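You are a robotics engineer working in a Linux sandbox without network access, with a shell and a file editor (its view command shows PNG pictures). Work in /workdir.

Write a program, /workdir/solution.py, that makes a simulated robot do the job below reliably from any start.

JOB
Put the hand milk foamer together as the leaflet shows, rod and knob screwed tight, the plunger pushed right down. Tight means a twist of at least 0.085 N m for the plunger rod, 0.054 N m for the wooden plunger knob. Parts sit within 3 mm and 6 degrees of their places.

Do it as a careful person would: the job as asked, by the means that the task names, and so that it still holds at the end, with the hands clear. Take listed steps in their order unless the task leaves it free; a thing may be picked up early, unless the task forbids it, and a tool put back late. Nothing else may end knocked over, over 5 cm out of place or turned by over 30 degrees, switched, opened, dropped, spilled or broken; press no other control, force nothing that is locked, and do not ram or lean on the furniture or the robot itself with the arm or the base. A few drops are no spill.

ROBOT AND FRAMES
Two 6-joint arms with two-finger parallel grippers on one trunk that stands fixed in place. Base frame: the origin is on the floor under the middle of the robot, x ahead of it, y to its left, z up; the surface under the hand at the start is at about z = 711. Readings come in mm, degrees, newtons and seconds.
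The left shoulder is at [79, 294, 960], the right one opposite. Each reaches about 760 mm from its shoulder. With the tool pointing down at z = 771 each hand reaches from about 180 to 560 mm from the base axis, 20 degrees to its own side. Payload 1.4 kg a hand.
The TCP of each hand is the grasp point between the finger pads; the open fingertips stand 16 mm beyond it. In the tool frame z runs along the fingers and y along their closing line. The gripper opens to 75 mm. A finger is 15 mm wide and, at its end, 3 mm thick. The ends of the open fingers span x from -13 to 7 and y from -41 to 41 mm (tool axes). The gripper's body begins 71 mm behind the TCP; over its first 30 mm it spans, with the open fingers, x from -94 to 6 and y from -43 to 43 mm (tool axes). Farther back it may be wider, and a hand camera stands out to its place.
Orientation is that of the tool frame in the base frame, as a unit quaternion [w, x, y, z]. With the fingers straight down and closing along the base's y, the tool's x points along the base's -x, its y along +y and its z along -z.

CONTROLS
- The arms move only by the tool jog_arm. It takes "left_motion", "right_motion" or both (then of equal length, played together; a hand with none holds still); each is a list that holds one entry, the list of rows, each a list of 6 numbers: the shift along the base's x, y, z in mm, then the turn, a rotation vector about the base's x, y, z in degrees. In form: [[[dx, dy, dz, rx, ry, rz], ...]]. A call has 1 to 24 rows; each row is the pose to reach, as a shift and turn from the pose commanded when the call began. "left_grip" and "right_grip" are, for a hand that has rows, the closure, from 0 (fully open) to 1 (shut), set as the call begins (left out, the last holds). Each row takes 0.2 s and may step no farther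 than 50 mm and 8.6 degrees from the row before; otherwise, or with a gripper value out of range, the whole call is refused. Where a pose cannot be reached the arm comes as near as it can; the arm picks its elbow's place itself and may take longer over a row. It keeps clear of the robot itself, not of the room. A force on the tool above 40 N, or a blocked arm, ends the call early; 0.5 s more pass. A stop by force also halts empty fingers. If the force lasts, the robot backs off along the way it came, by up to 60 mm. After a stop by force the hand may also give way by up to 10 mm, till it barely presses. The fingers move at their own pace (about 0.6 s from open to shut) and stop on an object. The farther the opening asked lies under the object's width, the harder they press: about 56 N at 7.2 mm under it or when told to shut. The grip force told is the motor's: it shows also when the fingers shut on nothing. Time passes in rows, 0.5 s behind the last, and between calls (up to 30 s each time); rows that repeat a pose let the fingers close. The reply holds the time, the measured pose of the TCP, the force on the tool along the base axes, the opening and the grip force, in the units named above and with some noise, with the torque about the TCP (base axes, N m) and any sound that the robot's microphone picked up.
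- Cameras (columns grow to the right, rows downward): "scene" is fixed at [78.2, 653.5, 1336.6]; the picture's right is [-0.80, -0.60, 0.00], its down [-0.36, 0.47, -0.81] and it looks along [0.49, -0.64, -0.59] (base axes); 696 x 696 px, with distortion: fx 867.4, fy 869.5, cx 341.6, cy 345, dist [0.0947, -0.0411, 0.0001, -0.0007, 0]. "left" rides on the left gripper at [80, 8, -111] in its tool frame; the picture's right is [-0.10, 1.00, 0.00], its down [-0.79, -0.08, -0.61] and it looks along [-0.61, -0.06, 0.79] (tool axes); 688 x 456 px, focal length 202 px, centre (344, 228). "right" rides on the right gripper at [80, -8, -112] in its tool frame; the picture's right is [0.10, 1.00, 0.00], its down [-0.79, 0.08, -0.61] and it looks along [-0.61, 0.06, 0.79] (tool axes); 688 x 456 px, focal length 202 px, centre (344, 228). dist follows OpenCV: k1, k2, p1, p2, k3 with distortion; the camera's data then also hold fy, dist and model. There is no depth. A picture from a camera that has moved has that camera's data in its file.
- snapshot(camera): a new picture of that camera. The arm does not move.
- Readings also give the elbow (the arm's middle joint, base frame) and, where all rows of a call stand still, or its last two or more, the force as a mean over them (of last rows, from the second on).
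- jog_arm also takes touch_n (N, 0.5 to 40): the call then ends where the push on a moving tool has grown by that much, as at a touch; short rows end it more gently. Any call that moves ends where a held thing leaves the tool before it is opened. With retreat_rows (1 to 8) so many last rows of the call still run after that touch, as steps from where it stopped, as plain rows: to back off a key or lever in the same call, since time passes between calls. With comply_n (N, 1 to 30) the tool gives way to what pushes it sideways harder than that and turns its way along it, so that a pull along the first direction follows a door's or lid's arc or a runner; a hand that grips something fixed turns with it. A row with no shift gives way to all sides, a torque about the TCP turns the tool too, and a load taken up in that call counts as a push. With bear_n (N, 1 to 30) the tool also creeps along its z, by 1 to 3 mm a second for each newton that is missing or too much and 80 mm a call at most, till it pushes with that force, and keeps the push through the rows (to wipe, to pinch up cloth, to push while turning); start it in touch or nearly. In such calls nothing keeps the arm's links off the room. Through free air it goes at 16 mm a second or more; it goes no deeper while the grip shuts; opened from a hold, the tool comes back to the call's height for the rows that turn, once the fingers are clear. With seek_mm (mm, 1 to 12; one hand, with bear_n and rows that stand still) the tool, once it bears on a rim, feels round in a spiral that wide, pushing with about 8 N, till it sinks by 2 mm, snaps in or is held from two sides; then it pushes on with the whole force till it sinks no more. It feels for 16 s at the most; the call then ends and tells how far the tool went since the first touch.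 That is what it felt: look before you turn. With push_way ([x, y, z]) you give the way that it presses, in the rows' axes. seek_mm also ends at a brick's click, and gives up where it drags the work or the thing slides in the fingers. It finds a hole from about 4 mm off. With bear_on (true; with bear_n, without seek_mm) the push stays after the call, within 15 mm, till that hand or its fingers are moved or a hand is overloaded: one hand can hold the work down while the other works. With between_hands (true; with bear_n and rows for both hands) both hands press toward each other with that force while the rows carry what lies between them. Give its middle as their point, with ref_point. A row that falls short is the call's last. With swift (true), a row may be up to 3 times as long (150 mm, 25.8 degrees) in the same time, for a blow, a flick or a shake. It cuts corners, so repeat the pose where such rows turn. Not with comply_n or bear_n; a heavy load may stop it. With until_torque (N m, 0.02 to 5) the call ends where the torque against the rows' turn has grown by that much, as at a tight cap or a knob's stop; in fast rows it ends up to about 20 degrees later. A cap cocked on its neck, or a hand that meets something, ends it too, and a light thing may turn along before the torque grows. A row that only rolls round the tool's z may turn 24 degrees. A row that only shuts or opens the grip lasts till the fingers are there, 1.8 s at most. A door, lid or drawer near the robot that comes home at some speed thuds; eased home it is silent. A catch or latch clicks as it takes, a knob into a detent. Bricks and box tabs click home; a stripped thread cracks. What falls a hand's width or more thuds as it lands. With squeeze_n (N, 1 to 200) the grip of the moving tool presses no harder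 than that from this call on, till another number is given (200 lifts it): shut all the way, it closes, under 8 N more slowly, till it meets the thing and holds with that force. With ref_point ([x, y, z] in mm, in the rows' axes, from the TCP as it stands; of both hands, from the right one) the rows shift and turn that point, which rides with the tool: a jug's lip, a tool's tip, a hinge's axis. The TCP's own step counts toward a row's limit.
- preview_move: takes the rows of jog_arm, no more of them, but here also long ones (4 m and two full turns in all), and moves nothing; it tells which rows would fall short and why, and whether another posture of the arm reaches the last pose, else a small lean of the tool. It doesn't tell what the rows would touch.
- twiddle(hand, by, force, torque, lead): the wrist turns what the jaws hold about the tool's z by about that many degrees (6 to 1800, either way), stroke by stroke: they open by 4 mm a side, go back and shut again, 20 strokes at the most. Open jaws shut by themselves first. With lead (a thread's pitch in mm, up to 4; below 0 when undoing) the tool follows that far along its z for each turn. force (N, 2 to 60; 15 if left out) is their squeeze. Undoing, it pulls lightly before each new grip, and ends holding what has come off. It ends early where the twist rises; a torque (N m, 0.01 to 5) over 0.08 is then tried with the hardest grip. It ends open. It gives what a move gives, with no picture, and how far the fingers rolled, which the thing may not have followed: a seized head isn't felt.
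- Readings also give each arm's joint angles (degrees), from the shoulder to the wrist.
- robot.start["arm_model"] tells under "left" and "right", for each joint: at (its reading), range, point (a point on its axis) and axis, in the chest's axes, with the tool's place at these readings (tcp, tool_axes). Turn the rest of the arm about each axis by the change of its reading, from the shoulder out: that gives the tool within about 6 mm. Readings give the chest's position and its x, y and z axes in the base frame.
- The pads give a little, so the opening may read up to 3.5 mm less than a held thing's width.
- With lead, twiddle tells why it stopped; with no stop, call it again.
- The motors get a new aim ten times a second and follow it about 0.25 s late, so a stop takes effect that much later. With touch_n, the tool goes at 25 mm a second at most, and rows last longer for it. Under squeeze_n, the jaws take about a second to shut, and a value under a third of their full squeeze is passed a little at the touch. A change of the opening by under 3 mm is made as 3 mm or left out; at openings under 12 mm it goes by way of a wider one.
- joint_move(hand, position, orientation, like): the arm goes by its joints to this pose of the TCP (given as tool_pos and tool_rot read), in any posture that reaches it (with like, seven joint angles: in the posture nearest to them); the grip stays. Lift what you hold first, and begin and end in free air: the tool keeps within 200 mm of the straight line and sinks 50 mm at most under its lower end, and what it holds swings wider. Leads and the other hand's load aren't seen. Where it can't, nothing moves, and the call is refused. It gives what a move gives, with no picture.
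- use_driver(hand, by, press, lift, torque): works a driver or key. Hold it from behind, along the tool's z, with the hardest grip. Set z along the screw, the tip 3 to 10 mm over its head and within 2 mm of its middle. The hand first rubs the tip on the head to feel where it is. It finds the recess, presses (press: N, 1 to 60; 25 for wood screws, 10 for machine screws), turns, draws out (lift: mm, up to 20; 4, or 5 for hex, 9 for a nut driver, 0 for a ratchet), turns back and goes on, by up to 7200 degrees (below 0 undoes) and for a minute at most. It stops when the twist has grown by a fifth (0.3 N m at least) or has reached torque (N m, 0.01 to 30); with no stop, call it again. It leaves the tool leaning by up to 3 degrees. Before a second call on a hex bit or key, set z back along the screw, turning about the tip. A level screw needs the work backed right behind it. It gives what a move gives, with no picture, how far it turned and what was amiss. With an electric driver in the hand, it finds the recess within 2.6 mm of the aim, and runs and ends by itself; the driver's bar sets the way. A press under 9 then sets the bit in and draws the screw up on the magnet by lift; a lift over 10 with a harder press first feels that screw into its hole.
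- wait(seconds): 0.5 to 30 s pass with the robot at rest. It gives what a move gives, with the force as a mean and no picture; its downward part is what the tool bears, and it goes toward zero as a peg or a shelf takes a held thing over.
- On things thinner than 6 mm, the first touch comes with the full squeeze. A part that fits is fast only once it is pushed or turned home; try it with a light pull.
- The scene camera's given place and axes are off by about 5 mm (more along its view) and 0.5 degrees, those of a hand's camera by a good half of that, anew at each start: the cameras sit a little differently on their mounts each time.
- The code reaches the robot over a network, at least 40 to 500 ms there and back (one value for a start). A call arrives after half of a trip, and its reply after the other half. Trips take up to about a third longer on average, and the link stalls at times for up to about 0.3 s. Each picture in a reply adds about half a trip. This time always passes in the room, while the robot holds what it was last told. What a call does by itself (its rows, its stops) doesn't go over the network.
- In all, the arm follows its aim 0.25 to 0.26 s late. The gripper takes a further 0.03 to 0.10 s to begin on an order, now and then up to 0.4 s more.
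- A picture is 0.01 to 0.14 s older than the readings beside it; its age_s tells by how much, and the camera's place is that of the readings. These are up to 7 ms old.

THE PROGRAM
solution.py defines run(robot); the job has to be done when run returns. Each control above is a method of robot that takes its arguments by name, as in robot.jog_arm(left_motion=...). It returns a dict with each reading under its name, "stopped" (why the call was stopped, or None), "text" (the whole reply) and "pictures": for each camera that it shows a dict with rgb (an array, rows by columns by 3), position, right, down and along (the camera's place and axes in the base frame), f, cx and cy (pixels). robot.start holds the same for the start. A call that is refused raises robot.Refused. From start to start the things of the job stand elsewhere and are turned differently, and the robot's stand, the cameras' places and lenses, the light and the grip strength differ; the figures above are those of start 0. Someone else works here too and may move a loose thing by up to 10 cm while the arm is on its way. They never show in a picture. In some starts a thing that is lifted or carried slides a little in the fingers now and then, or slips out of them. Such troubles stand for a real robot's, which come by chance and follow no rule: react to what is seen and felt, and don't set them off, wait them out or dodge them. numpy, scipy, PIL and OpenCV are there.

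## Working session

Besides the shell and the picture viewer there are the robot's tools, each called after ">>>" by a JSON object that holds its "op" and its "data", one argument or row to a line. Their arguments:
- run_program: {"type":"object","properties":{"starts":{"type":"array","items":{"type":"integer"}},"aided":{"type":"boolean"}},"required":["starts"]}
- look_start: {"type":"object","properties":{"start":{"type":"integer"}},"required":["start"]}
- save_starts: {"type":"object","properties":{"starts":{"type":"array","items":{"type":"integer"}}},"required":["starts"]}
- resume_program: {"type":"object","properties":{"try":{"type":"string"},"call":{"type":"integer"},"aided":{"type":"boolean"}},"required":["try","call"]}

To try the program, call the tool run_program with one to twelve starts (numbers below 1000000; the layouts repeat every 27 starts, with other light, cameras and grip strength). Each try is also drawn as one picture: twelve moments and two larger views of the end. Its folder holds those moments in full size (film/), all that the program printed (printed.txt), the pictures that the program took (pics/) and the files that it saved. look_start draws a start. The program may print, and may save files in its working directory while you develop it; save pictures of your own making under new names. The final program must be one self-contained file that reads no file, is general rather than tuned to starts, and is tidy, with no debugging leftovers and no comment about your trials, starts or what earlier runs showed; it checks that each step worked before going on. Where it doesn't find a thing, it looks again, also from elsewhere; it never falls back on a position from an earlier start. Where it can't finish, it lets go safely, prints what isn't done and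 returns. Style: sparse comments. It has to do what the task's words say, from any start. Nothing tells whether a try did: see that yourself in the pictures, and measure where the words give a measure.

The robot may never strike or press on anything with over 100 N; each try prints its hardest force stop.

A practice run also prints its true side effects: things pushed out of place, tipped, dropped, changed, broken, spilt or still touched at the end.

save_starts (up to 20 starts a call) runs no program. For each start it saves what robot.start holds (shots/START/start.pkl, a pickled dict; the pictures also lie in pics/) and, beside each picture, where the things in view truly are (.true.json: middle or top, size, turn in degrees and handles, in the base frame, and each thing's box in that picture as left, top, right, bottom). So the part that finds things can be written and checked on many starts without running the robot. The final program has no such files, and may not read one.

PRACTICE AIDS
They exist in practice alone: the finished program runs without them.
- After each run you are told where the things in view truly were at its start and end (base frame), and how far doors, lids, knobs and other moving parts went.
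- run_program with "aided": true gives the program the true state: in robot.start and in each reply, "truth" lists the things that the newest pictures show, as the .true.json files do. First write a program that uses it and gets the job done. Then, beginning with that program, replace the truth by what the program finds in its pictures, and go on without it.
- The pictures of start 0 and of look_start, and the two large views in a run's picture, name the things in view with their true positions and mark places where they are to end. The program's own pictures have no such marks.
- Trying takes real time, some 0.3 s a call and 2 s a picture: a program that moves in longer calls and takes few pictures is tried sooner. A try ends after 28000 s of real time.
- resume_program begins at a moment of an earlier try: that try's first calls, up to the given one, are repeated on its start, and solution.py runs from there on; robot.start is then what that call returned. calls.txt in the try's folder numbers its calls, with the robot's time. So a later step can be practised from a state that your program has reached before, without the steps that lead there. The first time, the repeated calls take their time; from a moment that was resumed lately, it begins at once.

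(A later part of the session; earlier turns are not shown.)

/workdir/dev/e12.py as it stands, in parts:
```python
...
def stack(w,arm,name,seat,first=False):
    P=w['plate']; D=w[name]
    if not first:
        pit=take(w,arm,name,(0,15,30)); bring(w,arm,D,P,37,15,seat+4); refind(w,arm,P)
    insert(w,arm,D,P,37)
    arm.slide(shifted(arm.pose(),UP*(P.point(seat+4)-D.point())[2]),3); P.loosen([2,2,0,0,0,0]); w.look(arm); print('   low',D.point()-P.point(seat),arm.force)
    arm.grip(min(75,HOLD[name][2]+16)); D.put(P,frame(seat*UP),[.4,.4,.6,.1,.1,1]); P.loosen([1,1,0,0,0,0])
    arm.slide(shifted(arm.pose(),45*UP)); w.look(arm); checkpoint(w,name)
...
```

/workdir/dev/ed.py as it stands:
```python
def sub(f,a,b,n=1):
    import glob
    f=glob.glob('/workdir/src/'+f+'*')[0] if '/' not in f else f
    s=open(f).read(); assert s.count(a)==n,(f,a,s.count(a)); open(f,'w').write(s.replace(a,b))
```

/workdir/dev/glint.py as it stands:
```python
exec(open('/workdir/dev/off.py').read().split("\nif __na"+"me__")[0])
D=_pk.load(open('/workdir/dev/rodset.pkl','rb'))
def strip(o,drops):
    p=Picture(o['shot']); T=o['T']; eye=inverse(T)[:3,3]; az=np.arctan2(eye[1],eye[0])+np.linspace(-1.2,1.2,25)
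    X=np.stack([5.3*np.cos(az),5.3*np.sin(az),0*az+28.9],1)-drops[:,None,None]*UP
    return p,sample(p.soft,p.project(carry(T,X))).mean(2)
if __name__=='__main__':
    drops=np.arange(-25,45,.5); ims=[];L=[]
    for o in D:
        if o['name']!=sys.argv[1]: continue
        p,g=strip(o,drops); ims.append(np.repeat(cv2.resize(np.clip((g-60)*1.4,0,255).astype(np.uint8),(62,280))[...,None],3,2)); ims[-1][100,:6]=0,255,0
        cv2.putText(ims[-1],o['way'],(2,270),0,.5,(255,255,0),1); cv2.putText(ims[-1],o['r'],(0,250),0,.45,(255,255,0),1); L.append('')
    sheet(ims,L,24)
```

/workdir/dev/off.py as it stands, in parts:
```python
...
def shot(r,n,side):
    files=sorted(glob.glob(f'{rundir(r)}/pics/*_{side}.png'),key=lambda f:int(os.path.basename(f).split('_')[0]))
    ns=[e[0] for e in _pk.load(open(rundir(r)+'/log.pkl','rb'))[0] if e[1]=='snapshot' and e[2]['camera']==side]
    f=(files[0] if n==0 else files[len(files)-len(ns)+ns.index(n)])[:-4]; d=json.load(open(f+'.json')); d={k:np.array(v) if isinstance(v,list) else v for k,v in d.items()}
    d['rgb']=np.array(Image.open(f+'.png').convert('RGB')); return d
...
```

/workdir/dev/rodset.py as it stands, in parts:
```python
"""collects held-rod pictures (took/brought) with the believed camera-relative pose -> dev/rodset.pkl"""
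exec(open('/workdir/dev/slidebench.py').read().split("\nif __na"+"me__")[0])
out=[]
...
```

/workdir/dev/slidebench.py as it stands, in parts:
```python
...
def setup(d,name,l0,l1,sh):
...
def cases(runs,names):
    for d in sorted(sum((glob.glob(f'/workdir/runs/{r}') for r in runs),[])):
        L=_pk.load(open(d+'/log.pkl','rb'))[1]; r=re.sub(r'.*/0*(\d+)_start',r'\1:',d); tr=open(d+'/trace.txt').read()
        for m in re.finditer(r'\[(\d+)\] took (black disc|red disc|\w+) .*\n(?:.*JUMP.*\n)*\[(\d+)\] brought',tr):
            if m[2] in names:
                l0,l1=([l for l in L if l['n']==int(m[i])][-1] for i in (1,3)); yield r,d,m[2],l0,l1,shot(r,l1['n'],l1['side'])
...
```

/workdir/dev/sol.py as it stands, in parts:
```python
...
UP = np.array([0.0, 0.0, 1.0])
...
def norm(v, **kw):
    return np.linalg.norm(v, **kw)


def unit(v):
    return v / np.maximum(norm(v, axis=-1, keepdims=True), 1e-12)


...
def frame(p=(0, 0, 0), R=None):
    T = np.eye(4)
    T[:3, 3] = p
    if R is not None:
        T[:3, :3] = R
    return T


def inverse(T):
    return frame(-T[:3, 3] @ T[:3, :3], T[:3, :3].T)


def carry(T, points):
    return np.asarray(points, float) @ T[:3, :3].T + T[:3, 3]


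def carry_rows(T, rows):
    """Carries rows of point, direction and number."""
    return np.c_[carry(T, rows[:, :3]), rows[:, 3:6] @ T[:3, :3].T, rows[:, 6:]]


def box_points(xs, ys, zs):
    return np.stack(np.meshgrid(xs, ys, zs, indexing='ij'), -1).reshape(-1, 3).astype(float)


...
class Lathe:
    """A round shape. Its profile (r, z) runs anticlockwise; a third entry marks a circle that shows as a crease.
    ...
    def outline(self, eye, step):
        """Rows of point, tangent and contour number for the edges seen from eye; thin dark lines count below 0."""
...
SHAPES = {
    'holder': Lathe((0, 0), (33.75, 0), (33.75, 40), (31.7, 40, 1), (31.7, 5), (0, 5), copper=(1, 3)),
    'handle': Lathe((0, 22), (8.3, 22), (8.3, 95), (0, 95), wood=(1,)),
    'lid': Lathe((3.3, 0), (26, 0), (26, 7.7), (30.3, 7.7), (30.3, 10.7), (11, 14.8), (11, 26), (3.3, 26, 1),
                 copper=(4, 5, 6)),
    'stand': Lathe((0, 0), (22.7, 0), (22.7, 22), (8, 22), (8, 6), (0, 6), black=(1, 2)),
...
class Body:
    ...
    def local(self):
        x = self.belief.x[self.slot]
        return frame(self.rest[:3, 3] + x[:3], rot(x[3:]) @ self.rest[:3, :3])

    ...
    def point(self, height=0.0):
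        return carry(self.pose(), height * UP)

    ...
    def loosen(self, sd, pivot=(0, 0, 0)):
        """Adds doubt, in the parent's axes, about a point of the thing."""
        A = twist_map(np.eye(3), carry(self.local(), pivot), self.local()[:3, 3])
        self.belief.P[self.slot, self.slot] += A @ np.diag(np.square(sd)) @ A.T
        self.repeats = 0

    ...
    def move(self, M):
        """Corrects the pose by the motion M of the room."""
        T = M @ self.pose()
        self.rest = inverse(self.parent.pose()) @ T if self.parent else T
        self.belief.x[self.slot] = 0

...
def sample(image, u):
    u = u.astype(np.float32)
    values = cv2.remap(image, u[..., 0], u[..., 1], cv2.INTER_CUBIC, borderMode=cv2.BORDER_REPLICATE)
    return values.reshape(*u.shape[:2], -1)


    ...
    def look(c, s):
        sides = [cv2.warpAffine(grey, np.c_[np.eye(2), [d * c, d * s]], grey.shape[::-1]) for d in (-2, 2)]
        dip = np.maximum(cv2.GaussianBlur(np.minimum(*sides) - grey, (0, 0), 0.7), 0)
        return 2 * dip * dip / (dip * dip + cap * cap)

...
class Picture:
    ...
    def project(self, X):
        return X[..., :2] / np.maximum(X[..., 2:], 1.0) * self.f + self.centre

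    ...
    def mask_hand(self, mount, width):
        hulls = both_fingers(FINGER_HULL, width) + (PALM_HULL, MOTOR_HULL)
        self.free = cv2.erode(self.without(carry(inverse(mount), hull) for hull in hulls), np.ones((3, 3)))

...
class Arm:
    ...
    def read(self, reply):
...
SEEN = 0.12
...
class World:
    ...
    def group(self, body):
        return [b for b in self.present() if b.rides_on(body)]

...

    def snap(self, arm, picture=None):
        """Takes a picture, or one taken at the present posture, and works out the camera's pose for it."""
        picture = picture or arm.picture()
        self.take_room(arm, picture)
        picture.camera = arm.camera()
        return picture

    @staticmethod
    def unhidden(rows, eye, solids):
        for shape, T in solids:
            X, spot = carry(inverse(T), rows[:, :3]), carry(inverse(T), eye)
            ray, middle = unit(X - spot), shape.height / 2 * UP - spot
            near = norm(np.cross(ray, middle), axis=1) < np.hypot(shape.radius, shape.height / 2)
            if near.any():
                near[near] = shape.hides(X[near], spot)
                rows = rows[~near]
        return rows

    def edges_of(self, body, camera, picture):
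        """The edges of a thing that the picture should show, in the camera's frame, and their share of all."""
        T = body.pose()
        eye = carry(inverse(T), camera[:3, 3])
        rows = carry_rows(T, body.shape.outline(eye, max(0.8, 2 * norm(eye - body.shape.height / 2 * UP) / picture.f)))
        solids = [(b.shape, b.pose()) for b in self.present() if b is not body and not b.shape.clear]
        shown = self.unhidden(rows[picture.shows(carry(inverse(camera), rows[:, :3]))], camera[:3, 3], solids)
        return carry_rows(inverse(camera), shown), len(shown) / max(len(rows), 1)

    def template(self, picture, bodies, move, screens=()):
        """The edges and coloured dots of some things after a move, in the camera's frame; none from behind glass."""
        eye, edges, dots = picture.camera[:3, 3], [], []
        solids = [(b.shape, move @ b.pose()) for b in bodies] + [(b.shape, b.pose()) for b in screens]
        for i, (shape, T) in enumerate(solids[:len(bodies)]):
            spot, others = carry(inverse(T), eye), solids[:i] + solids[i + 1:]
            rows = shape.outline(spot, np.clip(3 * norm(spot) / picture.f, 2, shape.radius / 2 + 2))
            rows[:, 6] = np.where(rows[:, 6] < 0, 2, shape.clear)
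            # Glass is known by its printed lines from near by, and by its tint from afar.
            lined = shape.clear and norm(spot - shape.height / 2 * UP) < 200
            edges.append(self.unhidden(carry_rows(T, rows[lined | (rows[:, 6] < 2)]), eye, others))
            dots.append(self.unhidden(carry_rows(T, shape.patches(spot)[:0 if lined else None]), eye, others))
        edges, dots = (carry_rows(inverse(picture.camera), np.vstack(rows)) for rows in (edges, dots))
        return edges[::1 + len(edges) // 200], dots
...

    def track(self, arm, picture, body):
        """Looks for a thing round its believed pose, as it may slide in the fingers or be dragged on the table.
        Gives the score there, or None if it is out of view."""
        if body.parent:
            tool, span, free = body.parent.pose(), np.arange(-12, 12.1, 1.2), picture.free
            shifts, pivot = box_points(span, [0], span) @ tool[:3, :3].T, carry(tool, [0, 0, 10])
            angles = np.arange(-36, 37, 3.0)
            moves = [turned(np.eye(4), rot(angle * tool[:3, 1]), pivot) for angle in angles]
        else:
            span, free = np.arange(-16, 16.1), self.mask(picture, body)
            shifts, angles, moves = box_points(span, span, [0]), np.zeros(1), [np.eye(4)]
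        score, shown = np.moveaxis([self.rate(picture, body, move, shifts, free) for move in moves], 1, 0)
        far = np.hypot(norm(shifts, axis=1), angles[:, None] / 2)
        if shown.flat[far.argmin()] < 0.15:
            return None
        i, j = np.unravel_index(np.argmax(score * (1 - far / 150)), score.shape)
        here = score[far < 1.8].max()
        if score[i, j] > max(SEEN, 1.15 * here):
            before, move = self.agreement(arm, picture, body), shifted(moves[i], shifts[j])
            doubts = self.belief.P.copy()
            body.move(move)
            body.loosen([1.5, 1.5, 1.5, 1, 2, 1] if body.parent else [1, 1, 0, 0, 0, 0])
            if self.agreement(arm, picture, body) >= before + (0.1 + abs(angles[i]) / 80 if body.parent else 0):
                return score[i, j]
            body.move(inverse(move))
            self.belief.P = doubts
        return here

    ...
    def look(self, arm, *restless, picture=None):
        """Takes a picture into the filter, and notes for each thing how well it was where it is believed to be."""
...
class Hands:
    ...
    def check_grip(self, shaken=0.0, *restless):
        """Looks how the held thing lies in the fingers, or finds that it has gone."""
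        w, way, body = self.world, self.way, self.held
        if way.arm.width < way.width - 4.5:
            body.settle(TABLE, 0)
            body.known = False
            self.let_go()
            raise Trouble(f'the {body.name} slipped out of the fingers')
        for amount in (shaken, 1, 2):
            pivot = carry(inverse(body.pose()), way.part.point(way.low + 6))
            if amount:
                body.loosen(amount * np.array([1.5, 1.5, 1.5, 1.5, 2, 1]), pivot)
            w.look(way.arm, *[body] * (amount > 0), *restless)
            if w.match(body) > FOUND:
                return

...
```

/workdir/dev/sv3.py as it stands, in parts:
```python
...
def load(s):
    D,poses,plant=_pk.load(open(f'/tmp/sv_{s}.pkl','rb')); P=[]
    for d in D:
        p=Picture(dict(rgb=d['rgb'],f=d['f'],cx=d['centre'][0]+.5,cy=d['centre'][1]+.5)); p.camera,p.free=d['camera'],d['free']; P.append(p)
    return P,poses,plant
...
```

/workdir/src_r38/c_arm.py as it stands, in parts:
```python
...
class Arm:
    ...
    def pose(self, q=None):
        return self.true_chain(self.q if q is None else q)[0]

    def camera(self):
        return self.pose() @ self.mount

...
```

View /workdir/view/a.png

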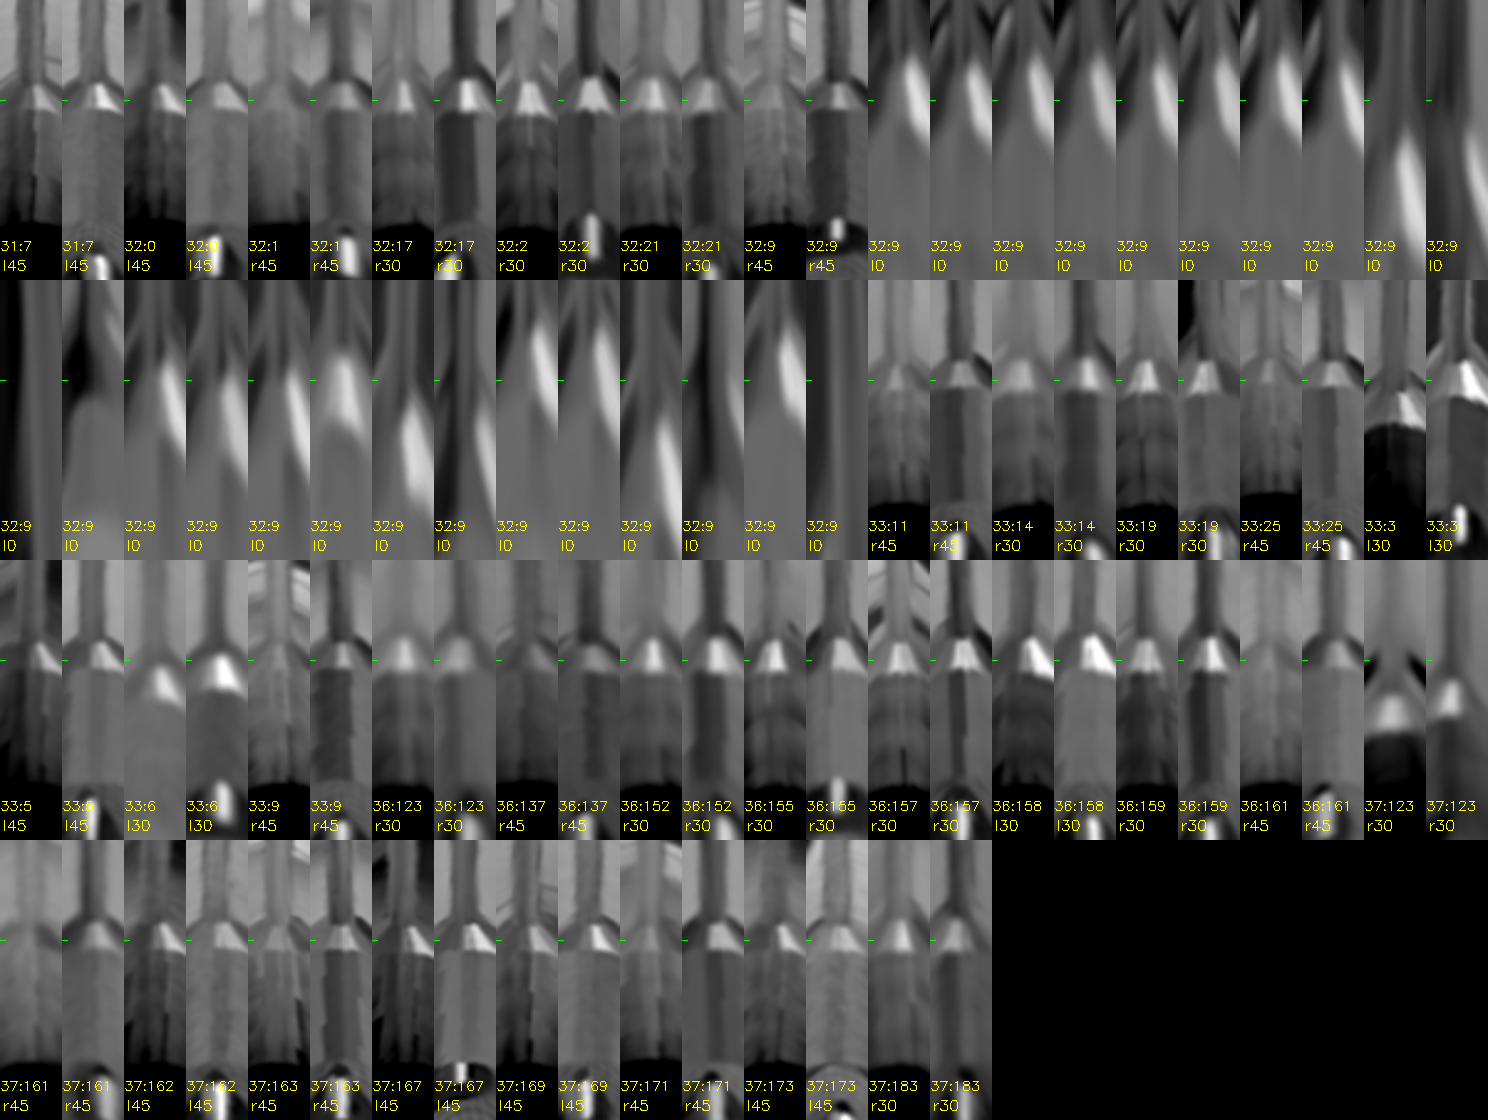

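```bash
cd /workdir && cat > dev/glint2.py <<'EOF'
exec(open('/workdir/dev/glint.py').read().split("\nif __na"+"me__")[0])
drops=np.arange(-28,30.1,.5)
ROD2=Lathe((0, 0), (7, 0), (7, 27.5,1), (3.1, 30.7,1), (3.1, 123.3), (2.45, 123.31), (2.45, 133), (0, 133))
def feats(o):
    p=Picture(o['shot']); p.mask_hand(o['mount'],o['width']); T=o['T']; eye=inverse(T)[:3,3]; out={}
    sh=[(-drops[:,None]*UP+y*np.cross(UP,unit(eye*[1,1,0])))@T[:3,:3].T for y in (-.8,0,.8)]
    def rate(rows):
        rows=rows.copy(); rows[:,6]=0
        return np.max([p.rate(carry_rows(T,rows),np.zeros((0,7)),s,p.free)[0] for s in sh],0)
    r1,r2=SHAPES['rod'].outline(eye,1.0),ROD2.outline(eye,1.0)
    out['all']=rate(r1); out['foot']=rate(r1[r1[:,2]<31]); out['foot+c']=rate(r2[r2[:,2]<31])
    out['across']=rate(r2[(r2[:,2]<31)&(np.abs(r2[:,5])<.9)]); out['cone']=rate(r2[(r2[:,2]<31)&(r2[:,2]>27)&(np.abs(r2[:,5])<.9)])
    out['sh']=rate(r2[(r2[:,2]<31)&(r2[:,2]>17)])
    az=np.arctan2(eye[1],eye[0])+np.linspace(-1.0,1.0,15)
    def ring(r,z): return sample(p.soft,p.project(carry(T,np.stack([r*np.cos(az),r*np.sin(az),0*az+z],1)-drops[:,None,None]*UP))).mean(2)
    c=ring(5.3,28.9); lo=ring(7,24); hi=ring(3.1,35)
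    out['glint']=np.maximum(c.mean(1)-np.maximum(lo.mean(1),hi.mean(1)),0)/40
    out['glint2']=np.maximum((c-np.maximum(lo,hi)).mean(1),0)/40
    out['glint3']=np.maximum(np.maximum(c-np.maximum(lo,hi),0).mean(1),0)/40
    out['mix']=out['foot+c']+out['glint3']
    out['mix2']=out['foot']+out['glint3']
    out['mix3']=out['foot']+.5*np.minimum(out['glint3'],.6)
    return out
res=collections.defaultdict(list)
for o in D:
    if o['name']!='rod' or o['way'][1:]=='0': continue
    f=feats(o); slid=o['r'] in ('33:3','33:6','37:123')
    if slid: print(o['r'],o['kind'],{k:drops[v.argmax()] for k,v in f.items()}); continue
    for k,v in f.items():
        near=np.abs(drops)<3; far=np.abs(drops)>5; res[k,o['kind']].append((drops[v.argmax()],v[far].max()/max(v[near].max(),1e-3),v[near].max()))
for k,v in res.items():
    v=np.array(v); g=np.abs(v[:,0])<3.1
    print(k,'ok %d/%d'%(g.sum(),len(v)),'bias %.1f sd %.1f'%(v[g,0].mean(),v[g,0].std()),'rival/true pct50,90,max',np.round(np.percentile(v[:,1],[50,90,100]),2),'peak min/med',np.round(np.percentile(v[:,2],[0,50]),2))
EOF
python3 dev/glint2.py
```

```text
33:3 took {'all': np.float64(1.0), 'foot': np.float64(0.5), 'foot+c': np.float64(7.5), 'across': np.float64(7.5), 'cone': np.float64(7.5), 'sh': np.float64(7.5), 'glint': np.float64(9.5), 'glint2': np.float64(9.5), 'glint3': np.float64(9.5), 'mix': np.float64(9.5), 'mix2': np.float64(9.5), 'mix3': np.float64(8.0)}
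33:3 brought {'all': np.float64(-0.5), 'foot': np.float64(16.5), 'foot+c': np.float64(16.5), 'across': np.float64(16.5), 'cone': np.float64(0.5), 'sh': np.float64(0.5), 'glint': np.float64(2.5), 'glint2': np.float64(2.5), 'glint3': np.float64(2.5), 'mix': np.float64(2.5), 'mix2': np.float64(2.5), 'mix3': np.float64(-0.5)}
33:6 took {'all': np.float64(7.0), 'foot': np.float64(7.5), 'foot+c': np.float64(6.5), 'across': np.float64(6.5), 'cone': np.float64(7.0), 'sh': np.float64(6.5), 'glint': np.float64(7.5), 'glint2': np.float64(7.5), 'glint3': np.float64(7.5), 'mix': np.float64(7.5), 'mix2': np.float64(7.5), 'mix3': np.float64(7.5)}
33:6 brought {'all': np.float64(0.5), 'foot': np.float64(14.0), 'foot+c': np.float64(12.5), 'across': np.float64(12.5), 'cone': np.float64(3.5), 'sh': np.float64(3.5), 'glint': np.float64(5.0), 'glint2': np.float64(5.0), 'glint3': np.float64(5.0), 'mix': np.float64(5.0), 'mix2': np.float64(5.0), 'mix3': np.float64(3.5)}
37:123 took {'all': np.float64(0.0), 'foot': np.float64(1.0), 'foot+c': np.float64(13.0), 'across': np.float64(13.5), 'cone': np.float64(13.5), 'sh': np.float64(13.5), 'glint': np.float64(15.0), 'glint2': np.float64(15.0), 'glint3': np.float64(15.0), 'mix': np.float64(14.5), 'mix2': np.float64(15.0), 'mix3': np.float64(11.5)}
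37:123 brought {'all': np.float64(10.0), 'foot': np.float64(17.0), 'foot+c': np.float64(10.0), 'across': np.float64(10.0), 'cone': np.float64(10.0), 'sh': np.float64(10.0), 'glint': np.float64(11.0), 'glint2': np.float64(11.0), 'glint3': np.float64(11.0), 'mix': np.float64(11.0), 'mix2': np.float64(11.0), 'mix3': np.float64(10.0)}
('all', 'took') ok 29/29 bias 0.1 sd 0.6 rival/true pct50,90,max [0.88 0.91 0.93] peak min/med [0.44 0.5 ]
('foot', 'took') ok 29/29 bias 0.3 sd 0.5 rival/true pct50,90,max [0.7  0.82 0.87] peak min/med [0.43 0.52]
('foot+c', 'took') ok 29/29 bias -0.1 sd 0.5 rival/true pct50,90,max [0.7  0.85 0.9 ] peak min/med [0.33 0.42]
('across', 'took') ok 29/29 bias -0.2 sd 0.5 rival/true pct50,90,max [0.78 0.89 0.94] peak min/med [0.23 0.36]
('cone', 'took') ok 0/29 bias nan sd nan rival/true pct50,90,max [1.59 2.14 2.64] peak min/med [0.13 0.25]
('sh', 'took') ok 1/29 bias -0.5 sd 0.0 rival/true pct50,90,max [1.45 1.68 2.63] peak min/med [0.11 0.24]
('glint', 'took') ok 19/29 bias 1.2 sd 0.4 rival/true pct50,90,max [  0.39   8.11 221.07] peak min/med [0.   0.58]
('glint2', 'took') ok 20/29 bias 1.2 sd 0.4 rival/true pct50,90,max [  0.19   6.21 127.75] peak min/med [0.   0.55]
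('glint3', 'took') ok 21/29 bias 1.1 sd 0.3 rival/true pct50,90,max [0.28 2.98 6.94] peak min/med [0.03 0.61]
('mix', 'took') ok 28/29 bias 0.9 sd 0.4 rival/true pct50,90,max [0.35 0.83 1.02] peak min/med [0.45 1.03]
('mix2', 'took') ok 29/29 bias 0.9 sd 0.5 rival/true pct50,90,max [0.37 0.8  0.87] peak min/med [0.56 1.12]
('mix3', 'took') ok 29/29 bias 0.5 sd 0.5 rival/true pct50,90,max [0.55 0.7  0.72] peak min/med [0.5  0.76]
('all', 'brought') ok 28/29 bias -0.9 sd 0.5 rival/true pct50,90,max [0.91 0.94 1.02] peak min/med [0.44 0.57]
('foot', 'brought') ok 23/29 bias -0.6 sd 0.4 rival/true pct50,90,max [0.74 1.07 1.43] peak min/med [0.25 0.44]
('foot+c', 'brought') ok 28/29 bias -0.8 sd 0.4 rival/true pct50,90,max [0.68 0.89 1.06] peak min/med [0.26 0.4 ]
('across', 'brought') ok 27/29 bias -0.7 sd 0.3 rival/true pct50,90,max [0.76 0.98 1.38] peak min/med [0.22 0.32]
('cone', 'brought') ok 28/29 bias -0.7 sd 0.3 rival/true pct50,90,max [0.56 0.86 1.1 ] peak min/med [0.23 0.35]
('sh', 'brought') ok 28/29 bias -0.7 sd 0.4 rival/true pct50,90,max [0.72 0.92 1.09] peak min/med [0.26 0.43]
('glint', 'brought') ok 27/29 bias 0.8 sd 0.4 rival/true pct50,90,max [0.4  0.66 2.39] peak min/med [0.17 0.72]
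('glint2', 'brought') ok 28/29 bias 0.8 sd 0.4 rival/true pct50,90,max [0.22 0.48 1.33] peak min/med [0.17 0.71]
('glint3', 'brought') ok 28/29 bias 0.7 sd 0.4 rival/true pct50,90,max [0.4  0.7  1.18] peak min/med [0.34 0.77]
('mix', 'brought') ok 29/29 bias 0.4 sd 0.5 rival/true pct50,90,max [0.47 0.65 0.84] peak min/med [0.75 1.1 ]
('mix2', 'brought') ok 29/29 bias 0.5 sd 0.5 rival/true pct50,90,max [0.49 0.69 0.84] peak min/med [0.82 1.16]
('mix3', 'brought') ok 29/29 bias -0.6 sd 0.5 rival/true pct50,90,max [0.64 0.71 0.77] peak min/med [0.55 0.72]/workdir/dev/glint2.py:33: RuntimeWarning: Mean of empty slice.
  print(k,'ok %d/%d'%(g.sum(),len(v)),'bias %.1f sd %.1f'%(v[g,0].mean(),v[g,0].std()),'rival/true pct50,90,max',np.round(np.percentile(v[:,1],[50,90,100]),2),'peak min/med',np.round(np.percentile(v[:,2],[0,50]),2))
numpy/_core/_methods.py:144: RuntimeWarning: invalid value encountered in scalar divide
  ret = ret.dtype.type(ret / rcount)
numpy/_core/_methods.py:222: RuntimeWarning: Degrees of freedom <= 0 for slice
  ret = _var(a, axis=axis, dtype=dtype, out=out, ddof=ddof,
numpy/_core/_methods.py:180: RuntimeWarning: invalid value encountered in divide
  arrmean = um.true_divide(arrmean, div, out=arrmean,
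numpy/_core/_methods.py:214: RuntimeWarning: invalid value encountered in scalar divide
  ret = ret.dtype.type(ret / rcount)
```

```bash
cd /workdir && grep -E "took rod|brought" runs/033_start3/trace.txt | sed -n 1,20p | grep -A1 "took rod"; cat > /tmp/e.py <<'EOF'
exec(open('dev/ed.py').read())
sub('d_', '''    def track(self, arm, picture, body):
''', '''    @staticmethod
    def rate_foot(picture, rod, shifts):
        """How well the rod's foot fits at each shift, by its outline and by the gleam on its shoulder."""
        T, shifts = inverse(picture.camera) @ rod.pose(), shifts @ picture.camera[:3, :3]
        eye = inverse(T)[:3, 3]
        rows = rod.shape.outline(eye, 1.0) * [1, 1, 1, 1, 1, 1, 0]
        score = picture.rate(carry_rows(T, rows[rows[:, 2] < 31]), np.zeros((0, 7)), shifts, picture.free)[0]
        az = np.arctan2(eye[1], eye[0]) + np.linspace(-1, 1, 15)
        arcs = [carry(T, np.c_[r * np.cos(az), r * np.sin(az), 0 * az + z]) for r, z in ((7, 24), (5.3, 29), (3.1, 35))]
        side, shoulder, shaft = (sample(picture.soft, picture.project(X + shifts[:, None])).mean(2) for X in arcs)
        return score + 0.35 * np.tanh(np.maximum(shoulder - np.maximum(side, shaft), 0).mean(1) / 28)

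    def follow_slide(self, picture, body, most):
        """Takes in how far a held thing has slid down along its own axis, which it can do by up to most."""
        down, across = -body.pose()[:3, 2], body.parent.pose()[:3, 1]
        shifts = box_points(np.arange(-3, most, 0.6), (-0.8, 0, 0.8), [0])[:, :2] @ np.array([down, across])
        score = (self.rate_foot(picture, body, shifts) if body.name == 'rod'
                 else self.rate(picture, body, np.eye(4), shifts, picture.free)[0])
        seen = picture.project(carry(inverse(picture.camera), body.point() + np.vstack([np.zeros(3), shifts])))
        here = score[norm(seen[1:] - seen[0], axis=1) < 1.5].max(initial=0)
        if score.max() > max(1.2 * here, 2 * SEEN):
            body.move(frame(shifts[score.argmax()]))
            body.loosen([0.5, 0.5, 1, 0, 0.5, 0])

    def track(self, arm, picture, body):
''')
sub('f_', '''        for amount in (shaken, 1, 2):
            pivot = carry(inverse(body.pose()), way.part.point(way.low + 6))
            if amount:
                body.loosen(amount * np.array([1.5, 1.5, 1.5, 1.5, 2, 1]), pivot)
            w.look(way.arm, *[body] * (amount > 0), *restless)
''', '''        for count, amount in enumerate((shaken, 1, 2)):
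            picture = w.snap(way.arm)
            if amount:
                w.follow_slide(picture, body, way.part.shape.height - way.low)
                body.loosen(amount * np.array([1.5, 1.5, 1.5, 1.5, 2, 1]), carry(inverse(body.local()), 10 * UP))
            w.look(way.arm, *[body] * (amount > 0), *restless, picture=picture)
''')
EOF
sed -n 1,200p src/c_arm.py | grep -n -A28 "^class Arm"; grep -n -A12 "def pose" src/c_arm.py; grep -n -A10 "def own_map\|def jacobian\|def picture" src/c_arm.py
```

```text
[192] took rod rod l30 w 4.6 tilt3 m83 s45 @(550,62,726)
[195] brought (414,202,752) tilt1 m90 s45 @(410,203,753)t2
23:class Arm:
24-    """One arm: its nominal kinematics, the errors on top of them as learnt from pictures, and plain moves."""
25-
26-    def __init__(self, robot, belief, side):
27-        self.robot, self.belief, self.side = robot, belief, side
28-        self.sign = s = 1 if side == 'left' else -1
29-        self.shoulder = np.round(robot.start['chest position']) + [60, 300 * s, 0]
30-        self.axes = np.array([[0, 0, -s], [0, 1, 0], [0, 1, 0], [0, 1, 0], [0, 0, s], [-s, 0, 0]], float)
31-        along = unit(np.array([-0.609, -0.0597 * s, 0.7909]))
32-        right = unit(np.array([-0.0975 * s, 0.9952, 0]))
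33-        right = unit(right - along * (right @ along))
34-        self.told_mount = frame([80, 7.8 * s, -110.9], np.c_[right, np.cross(along, right), along])
35-        self.mount = self.told_mount
36-        self.joint_slot = belief.add(np.c_[OFFSET_DOUBT, [0.12] * 6, [0.12] * 6, 0.3 * SAG, PLAY_DOUBT].ravel())
37-        self.base_slot = belief.add([30, 30, 30, 0.2, 0.2, 0.4, 1.5, 1.5, 1.5])
38-        self.tool_slot = belief.add([0.8, 0.4, 1.0, 0.2, 0.2, 0.2])
39-        belief.x[self.joint_slot] = np.c_[np.zeros((6, 3)), SAG, PLAY].ravel()
40-        belief.x[self.base_slot][3:6] = 0.2 * s, -0.45, 0
41-        belief.x[self.tool_slot][3:] = 0.07, -0.19, 0
42-        self.wander_slot = belief.add(WANDER)
43-        self.q, self.lag, self.width, self.torque = None, 0.0, FULL_WIDTH, np.zeros(3)
44-        self.lead = np.array([-FRICTION, FRICTION])
45-        self.read(robot.start)
46-        self.aim = self.nominal(self.q)
47-        belief.update(self.jacobian(self.aim[:3, 3])[:3], np.eye(3) / 5 ** 2, np.zeros(3))
48-
49-    def chain(self, q):
50-        p, R, points, axes = self.shoulder, np.eye(3), [], []
51-        for axis, link, angle in zip(self.axes, LINKS, q - [0, 0, 90, 0, 90, 0]):
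101:    def pose(self, q=None):
102-        return self.true_chain(self.q if q is None else q)[0]
103-
104-    def camera(self):
105-        return self.pose() @ self.mount
106-
107-    def jacobian(self, at):
108-        (T, points, axes), (terms, give) = self.true_chain(self.q), self.error_terms(self.q)
109-        each = np.c_[RAD * np.cross(axes, at - points), axes].T
110-        J = np.zeros((6, len(self.belief.x)))
111-        J[:, self.joint_slot] = (each[:, :, None] * terms).reshape(6, -1)
112-        J[:, self.base_slot] = np.c_[each @ give, twist_map(np.eye(3), self.shoulder, at)[:, 3:], np.eye(6, 3)]
113-        J[:, self.tool_slot] = twist_map(T[:3, :3], T[:3, 3], at)
107:    def jacobian(self, at):
108-        (T, points, axes), (terms, give) = self.true_chain(self.q), self.error_terms(self.q)
109-        each = np.c_[RAD * np.cross(axes, at - points), axes].T
110-        J = np.zeros((6, len(self.belief.x)))
111-        J[:, self.joint_slot] = (each[:, :, None] * terms).reshape(6, -1)
112-        J[:, self.base_slot] = np.c_[each @ give, twist_map(np.eye(3), self.shoulder, at)[:, 3:], np.eye(6, 3)]
113-        J[:, self.tool_slot] = twist_map(T[:3, :3], T[:3, 3], at)
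114-        J[:, self.wander_slot] = np.c_[each, np.eye(6, 3)]
115-        return J
116-
117-    def solve(self, T, within=0.05):
--
151:    def picture(self):
152-        picture = Picture(self.robot.snapshot(camera=self.side)['pictures'][self.side])
153-        picture.mask_hand(self.mount, self.width)
154-        return picture
155-
156-    def send(self, aims, width=None, **options):
157-        """Commands a list of joint aims, one a row, in as many calls as it takes."""
158-        if width is not None:
159-            options[self.side + '_grip'] = float(np.clip(1 - width / FULL_WIDTH, 0, 1))
160-        poses, last = [], self.aim
161-        for q in aims:
```

```bash
cd /workdir && cat > /tmp/e.py <<'EOF'
exec(open('dev/ed.py').read())
sub('d_', '''    def track(self, arm, picture, body):
''', '''    @staticmethod
    def rate_foot(picture, rod, shifts):
        """How well the rod's foot fits at each shift, by its outline and by the gleam on its shoulder."""
        T, shifts = inverse(picture.camera) @ rod.pose(), shifts @ picture.camera[:3, :3]
        eye = inverse(T)[:3, 3]
        rows = rod.shape.outline(eye, 1.0) * [1, 1, 1, 1, 1, 1, 0]
        score = picture.rate(carry_rows(T, rows[rows[:, 2] < 31]), np.zeros((0, 7)), shifts, picture.free)[0]
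        az = np.arctan2(eye[1], eye[0]) + np.linspace(-1, 1, 15)
        arcs = [carry(T, np.c_[r * np.cos(az), r * np.sin(az), 0 * az + z]) for r, z in ((7, 24), (5.3, 29), (3.1, 35))]
        side, shoulder, shaft = (sample(picture.soft, picture.project(X + shifts[:, None])).mean(2) for X in arcs)
        return score + 0.35 * np.tanh(np.maximum(shoulder - np.maximum(side, shaft), 0).mean(1) / 28)

    def follow_slide(self, picture, body):
        """Takes in how far a held thing has slid down between the fingers."""
        tool, top = body.parent.pose(), max(b.point(b.shape.height)[2] for b in self.group(body))
        drops = np.arange(-3, np.clip(top - carry(tool, 16 * UP)[2], 6, 34), 0.6)
        shifts = box_points(drops, (-0.8, 0, 0.8), [0])[:, :2] @ np.array([-body.pose()[:3, 2], tool[:3, 1]])
        score = (self.rate_foot(picture, body, shifts) if body.name == 'rod'
                 else self.rate(picture, body, np.eye(4), shifts, picture.free)[0])
        seen = picture.project(carry(inverse(picture.camera), body.point() + np.vstack([np.zeros(3), shifts])))
        if score.max() > max(2 * SEEN, 1.2 * score[norm(seen[1:] - seen[0], axis=1) < 1.5].max()):
            body.move(frame(shifts[score.argmax()]))
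            body.loosen([0.5, 0.5, 1, 0, 0.5, 0])

    def track(self, arm, picture, body):
''')
sub('d_', '''        if body.parent:
            tool, span, free = body.parent.pose()''', '''        if body.parent:
            self.follow_slide(picture, body)
            tool, span, free = body.parent.pose()''')
sub('f_', '''            pivot = carry(inverse(body.pose()), way.part.point(way.low + 6))
            if amount:
                body.loosen(amount * np.array([1.5, 1.5, 1.5, 1.5, 2, 1]), pivot)
''', '''            if amount:
                body.loosen(amount * np.array([1.5, 1.5, 1.5, 1.5, 2, 1]), carry(inverse(body.local()), 10 * UP))
''')
EOF
python3 /tmp/e.py && (python3 dev/slidebench.py rod,plate "0,5,11,18,27" '037_*' '036_*' > /tmp/b1.txt & python3 dev/slidebench.py 'beaker,holder,knob,lid,spacer,black disc' "0,5,9,22" '037_*' > /tmp/b2.txt; wait); cat /tmp/b1.txt; tail -24 /tmp/b2.txt
```

```text
36:123  rod  0.1/  0.1 m87 |  0.4/  0.5 m88 |  0.4/  0.5 m88 |  0.3/  0.4 m88 |  0.4/  0.4 m88 0.3s
36:123  plat  0.6/  0.5 m76 |  0.4/  0.2 m81 |  0.4/  0.2 m83 |  0.2/ -0.1 m72 |  0.3/ -0.6 m87 0.8s
36:137  plat  0.0/  0.0 m78 |  0.1/  0.1 m78 |  0.1/ -0.1 m79 |  0.1/  0.1 m79 |  0.1/  0.1 m78 0.8s
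36:137  rod  0.2/ -0.1 m82 |  0.1/  0.2 m81 |  0.1/  0.2 m81 |  0.6/  0.5 m81 |  0.3/  0.2 m82 0.5s
36:137  plat  0.4/ -0.4 m94 |  0.5/ -0.6 m100 |  0.8/ -0.9 m98 |  0.8/ -0.9 m98 |  0.8/ -0.9 m98 0.8s
36:152  plat  0.0/  0.0 m90 |  0.2/ -0.4 m89 |  0.3/ -0.4 m89 |  0.2/ -0.2 m89 |  0.1/ -0.2 m89 0.5s
36:152  rod  0.8/ -0.4 m81 |  0.8/  0.5 m78 |  0.7/  0.5 m79 |  0.3/  0.1 m81 |  0.2/  0.1 m80 0.5s
36:152  plat  0.1/ -0.1 m82 |  2.8/  3.9 m65 |  1.3/  2.0 m82 |  1.2/  1.9 m82 |  1.1/  1.8 m81 0.7s
36:155  plat  0.1/  0.1 m79 |  0.3/ -0.2 m80 |  0.3/ -0.2 m81 |  0.3/ -0.3 m81 |  0.3/ -0.3 m81 0.6s
36:155  rod  0.0/  0.0 m93 |  0.1/  0.1 m92 |  0.1/  0.1 m92 |  0.1/  0.1 m93 |  0.3/  0.4 m92 0.4s
36:155  plat  0.1/  0.1 m100 |  2.1/  3.6 m100 |  0.6/ -1.0 m99 |  0.5/ -0.8 m100 |  0.6/ -1.0 m99 0.7s
36:157  plat  0.0/  0.0 m72 |  0.0/  0.0 m71 |  0.1/ -0.1 m73 |  0.0/ -0.0 m72 |  0.1/ -0.2 m74 0.5s
36:157  rod  0.1/ -0.1 m78 |  0.0/  0.1 m79 |  0.1/  0.1 m79 |  0.0/ -0.3 m78 |  0.0/ -0.3 m78 0.5s
36:157  plat  0.0/ -0.1 m100 |  1.4/  3.1 m95 |  0.4/ -0.9 m100 |  0.3/ -0.8 m100 |  0.3/ -0.8 m100 0.7s
36:158  rod  0.3/  0.2 m76 |  0.0/  0.1 m82 |  0.0/  0.1 m82 |  0.1/ -0.2 m77 |  0.2/ -0.1 m77 0.3s
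36:158  plat  0.2/  0.1 m89 |  0.1/  0.2 m83 |  0.4/  0.5 m93 |  0.3/  0.6 m95 |  0.3/  0.5 m95 0.8s
36:159  plat  0.4/  0.4 m75 |  0.3/  0.2 m74 |  0.4/  0.3 m74 |  0.3/  0.3 m74 |  0.5/  0.4 m75 0.4s
36:159  rod  0.1/ -0.0 m76 |  0.8/ -0.5 m80 |  0.2/ -0.3 m78 |  0.2/ -0.4 m79 |  0.2/ -0.4 m79 0.4s
36:159  plat  0.1/  0.3 m100 |  0.1/  0.3 m97 |  4.4/ -1.1 m83 |  0.3/  0.7 m94 |  0.3/  0.7 m94 0.5s
36:159  plat  0.7/  0.3 m98 |  2.0/  3.8 m92 |  0.3/ -0.2 m96 |  0.3/ -0.3 m96 |  3.6/ -2.1 m77 0.7s
36:159  plat  0.2/ -0.2 m95 |  0.2/  0.1 m94 |  0.1/ -0.1 m95 |  0.1/  0.3 m95 |  0.1/  0.4 m95 0.7s
36:161  plat  0.3/ -0.1 m79 |  1.5/  9.1 m43 |  1.1/  8.9 m46 |  1.2/  8.8 m47 |  0.6/  9.2 m44 0.5s
36:161  rod  0.3/  0.3 m93 |  0.3/  0.3 m93 |  0.4/  0.3 m94 |  0.4/  0.3 m92 |  0.6/  0.5 m93 0.3s
36:161  plat  0.1/ -0.2 m84 |  1.4/ -0.3 m100 |  1.4/ -0.3 m100 |  0.4/  0.4 m85 |  1.4/ -0.4 m100 0.7s
37:123  rod  2.6/-12.9 m86 |  2.4/-12.1 m86 |  2.2/-12.0 m86 |  2.4/-11.6 m88 |  0.5/ 26.6 m49 0.3s
37:123  plat  0.1/ -0.0 m90 |  0.1/  0.0 m92 |  0.1/  0.1 m91 |  0.1/  0.0 m90 |  0.3/  0.4 m79 0.6s
37:161  plat  0.1/ -0.0 m63 |  2.0/  6.2 m52 |  1.6/  6.6 m47 |  1.4/  6.8 m51 |  1.5/  6.8 m54 0.3s
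37:161  rod  0.2/  0.1 m89 |  1.1/  0.5 m86 |  1.1/  0.5 m86 |  1.2/  0.6 m89 |  1.2/  0.6 m89 0.5s
37:161  plat  0.2/ -0.2 m96 |  2.6/  3.1 m88 |  0.1/  0.1 m91 |  0.1/  0.1 m91 |  0.2/  0.3 m90 0.8s
37:162  rod  0.2/  0.2 m94 |  0.1/ -0.1 m94 |  0.0/ -0.0 m94 |  0.1/  0.1 m94 |  0.2/  0.2 m94 0.5s
37:162  plat  0.0/  0.1 m96 |  2.4/  4.1 m92 |  0.3/  0.8 m94 |  0.3/  0.7 m95 |  0.3/  0.8 m95 0.7s
37:163  plat  0.0/  0.0 m92 |  1.2/ -0.6 m91 |  0.4/ -0.2 m90 | 12.1/ 13.1 m61 |  8.2/  9.5 m64 0.6s
37:163  rod  0.1/ -0.1 m84 |  0.9/ -0.4 m85 |  0.2/  0.1 m86 |  0.9/  0.4 m80 |  1.1/  0.4 m79 0.4s
37:163  plat  0.2/ -0.1 m100 |  0.5/  0.6 m93 |  0.5/  0.6 m94 |  0.5/  0.7 m94 |  0.6/  0.8 m95 0.7s
37:167  rod  0.1/  0.1 m94 |  0.1/ -0.1 m94 |  0.1/ -0.1 m94 |  0.1/  0.1 m94 |  0.1/  0.1 m94 0.4s
37:167  plat  0.6/ -0.5 m95 |  0.7/ -0.7 m96 |  1.5/  1.1 m94 |  0.7/ -0.6 m96 |  0.4/ -0.3 m98 0.7s
37:169  rod  0.0/  0.0 m88 |  0.1/  0.1 m87 |  0.1/  0.1 m87 |  0.2/ -0.2 m87 |  0.1/  0.1 m87 0.3s
37:169  plat  0.6/ -0.7 m100 |  0.6/ -0.7 m100 |  0.3/ -0.2 m92 |  0.3/ -0.3 m94 |  0.5/ -0.5 m100 0.8s
37:171  plat  0.0/  0.0 m83 |  1.5/  2.4 m76 |  0.4/  9.6 m49 |  1.2/  0.6 m75 |  0.0/  0.0 m82 0.5s
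37:171  rod  0.7/  0.4 m90 |  0.3/  0.2 m91 |  3.7/  1.3 m87 |  0.4/  0.2 m91 |  0.5/  0.3 m90 0.4s
37:171  plat  4.3/ -0.5 m68 |  0.6/ -0.3 m97 |  2.0/ -1.4 m100 |  1.8/ -1.7 m97 |  2.9/ -2.4 m74 0.7s
37:171  plat  0.3/ -0.8 m98 |  0.5/ -0.8 m100 |  0.3/ -0.4 m100 |  0.0/ -0.1 m100 |  0.1/ -0.2 m98 0.7s
37:173  plat  0.8/  0.4 m89 |  0.2/  0.1 m89 |  0.2/  0.1 m89 |  0.0/ -0.0 m89 |  0.1/ -0.0 m89 0.5s
37:173  rod  0.1/ -0.1 m96 |  0.1/ -0.1 m97 |  0.1/ -0.1 m97 |  0.0/  0.0 m96 |  0.0/  0.0 m96 0.5s
37:173  plat  0.1/ -0.0 m97 |  1.7/  3.7 m81 |  0.1/  0.3 m100 |  0.1/  0.2 m97 |  0.1/  0.2 m97 0.9s
37:173  plat  0.1/  0.5 m92 |  0.4/ -0.4 m83 |  0.4/ -0.3 m85 |  0.2/ -0.2 m78 |  0.3/ -0.2 m80 0.7s
37:183  rod  0.0/ -0.0 m84 |  0.4/  0.5 m84 |  0.4/  0.5 m84 |  0.3/  0.4 m85 |  0.3/  0.4 m85 0.3s
37:183  plat  0.4/  0.0 m83 |  0.2/ -0.2 m85 |  0.2/  0.7 m91 |  0.6/  1.3 m91 |  0.8/  1.1 m94 0.8s
('rod', 0) median 0.1 bad 1/17
('rod', 5) median 0.3 bad 1/17
('rod', 11) median 0.2 bad 1/17
('rod', 18) median 0.4 bad 1/17
('rod', 27) median 0.5 bad 1/17
('plate', 0) median 0.3 bad 1/31
('plate', 5) median 0.8 bad 8/31
('plate', 11) median 0.5 bad 4/31
('plate', 18) median 0.6 bad 3/31
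('plate', 27) median 0.6 bad 4/31
('holder', 0) median 0.2 bad 0/11
('holder', 5) median 0.2 bad 0/11
('holder', 9) median 0.4 bad 0/11
('holder', 22) median 0.4 bad 0/11
('beaker', 0) median 0.0 bad 0/14
('beaker', 5) median 0.0 bad 0/14
('beaker', 9) median 0.0 bad 0/14
('beaker', 22) median 0.1 bad 0/14
('black disc', 0) median 0.0 bad 0/9
('black disc', 5) median 0.1 bad 0/9
('black disc', 9) median 0.1 bad 0/9
('black disc', 22) median 0.3 bad 0/9
('spacer', 0) median 0.2 bad 0/9
('spacer', 5) median 0.3 bad 0/9
('spacer', 9) median 0.2 bad 0/9
('spacer', 22) median 0.2 bad 0/9
('lid', 0) median 0.0 bad 0/12
('lid', 5) median 0.1 bad 0/12
('lid', 9) median 0.1 bad 0/12
('lid', 22) median 0.2 bad 0/12
('knob', 0) median 0.2 bad 0/9
('knob', 5) median 0.1 bad 0/9
('knob', 9) median 0.1 bad 0/9
('knob', 22) median 0.2 bad 0/9
```

```bash
cd /workdir && cat > dev/tookbench.py <<'EOF'
"""false alarms of follow_slide at the first look after the lift, from the belief before the grip"""
exec(open('/workdir/dev/slidebench.py').read().split("\nif __na"+"me__")[0])
cnt=collections.Counter()
for d in sorted(sum((glob.glob(f'/workdir/runs/{r}') for r in sys.argv[1:]),[])):
    if not os.path.exists(d+'/log.pkl'): continue
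    C,L=_pk.load(open(d+'/log.pkl','rb'))[:2]; r=re.sub(r'.*/0*(\d+)_start',r'\1:',d); tr=open(d+'/trace.txt').read()
    for m in re.finditer(r'\[(\d+)\] took (black disc|red disc|\w+) (.*)',tr):
        n,name=int(m[1]),m[2]; l1=[l for l in L if l['n']==n][-1]; l0=[l for l in L if l['n']<n][-1]
        if n-l0['n']!=3: cnt['skipped']+=1; continue
        try: j,arm,b,ref=setup(d,name,l0,l1,shot(r,n,l1['side']))
        except Exception as e: cnt['err']+=1; continue
        w=j.world; p=w.snap(arm); a=b.point(); w.follow_slide(p,b); s=a[2]-b.point()[2]; cnt[name]+=1
        if abs(s)>1e-6: print(r,n,name,m[3],'SLIDE %.1f'%s,flush=True)
print(cnt)
EOF
python3 dev/tookbench.py '033_*' '036_*' '037_*'
```

```text
33:11 170 red disc red r15 w 50.8 tilt1 m100 s42 @(479,-31,750)t2 SLIDE -3.0
33:3 192 rod rod l30 w 4.6 tilt3 m83 s45 @(550,62,726) SLIDE 16.2
33:6 327 rod rod l30 w 4.7 tilt3 m76 s46 @(559,159,719)t1 SLIDE 15.0
33:9 93 plate pla l45 w 50.5 tilt0 m82 s21 @(453,76,736) SLIDE 1.2
36:152 84 beaker bea r15 w 59.1 tilt0 m64 s34 @(414,54,727)t1 SLIDE -3.0
37:123 220 rod rod r30 w 4.7 tilt2 m75 s38 @(562,-64,719) SLIDE 15.0
37:123 547 lid lid r45 w 20.9 tilt1 m70 s43 @(421,252,724)t2 SLIDE 2.4
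37:161 888 lid lid r30 w 21.0 tilt4 m64 s53 @(471,83,730) SLIDE 3.0
Counter({'plate': 43, 'beaker': 41, 'skipped': 34, 'red disc': 30, 'holder': 27, 'rod': 26, 'black disc': 25, 'spacer': 25, 'lid': 22, 'knob': 18})
```

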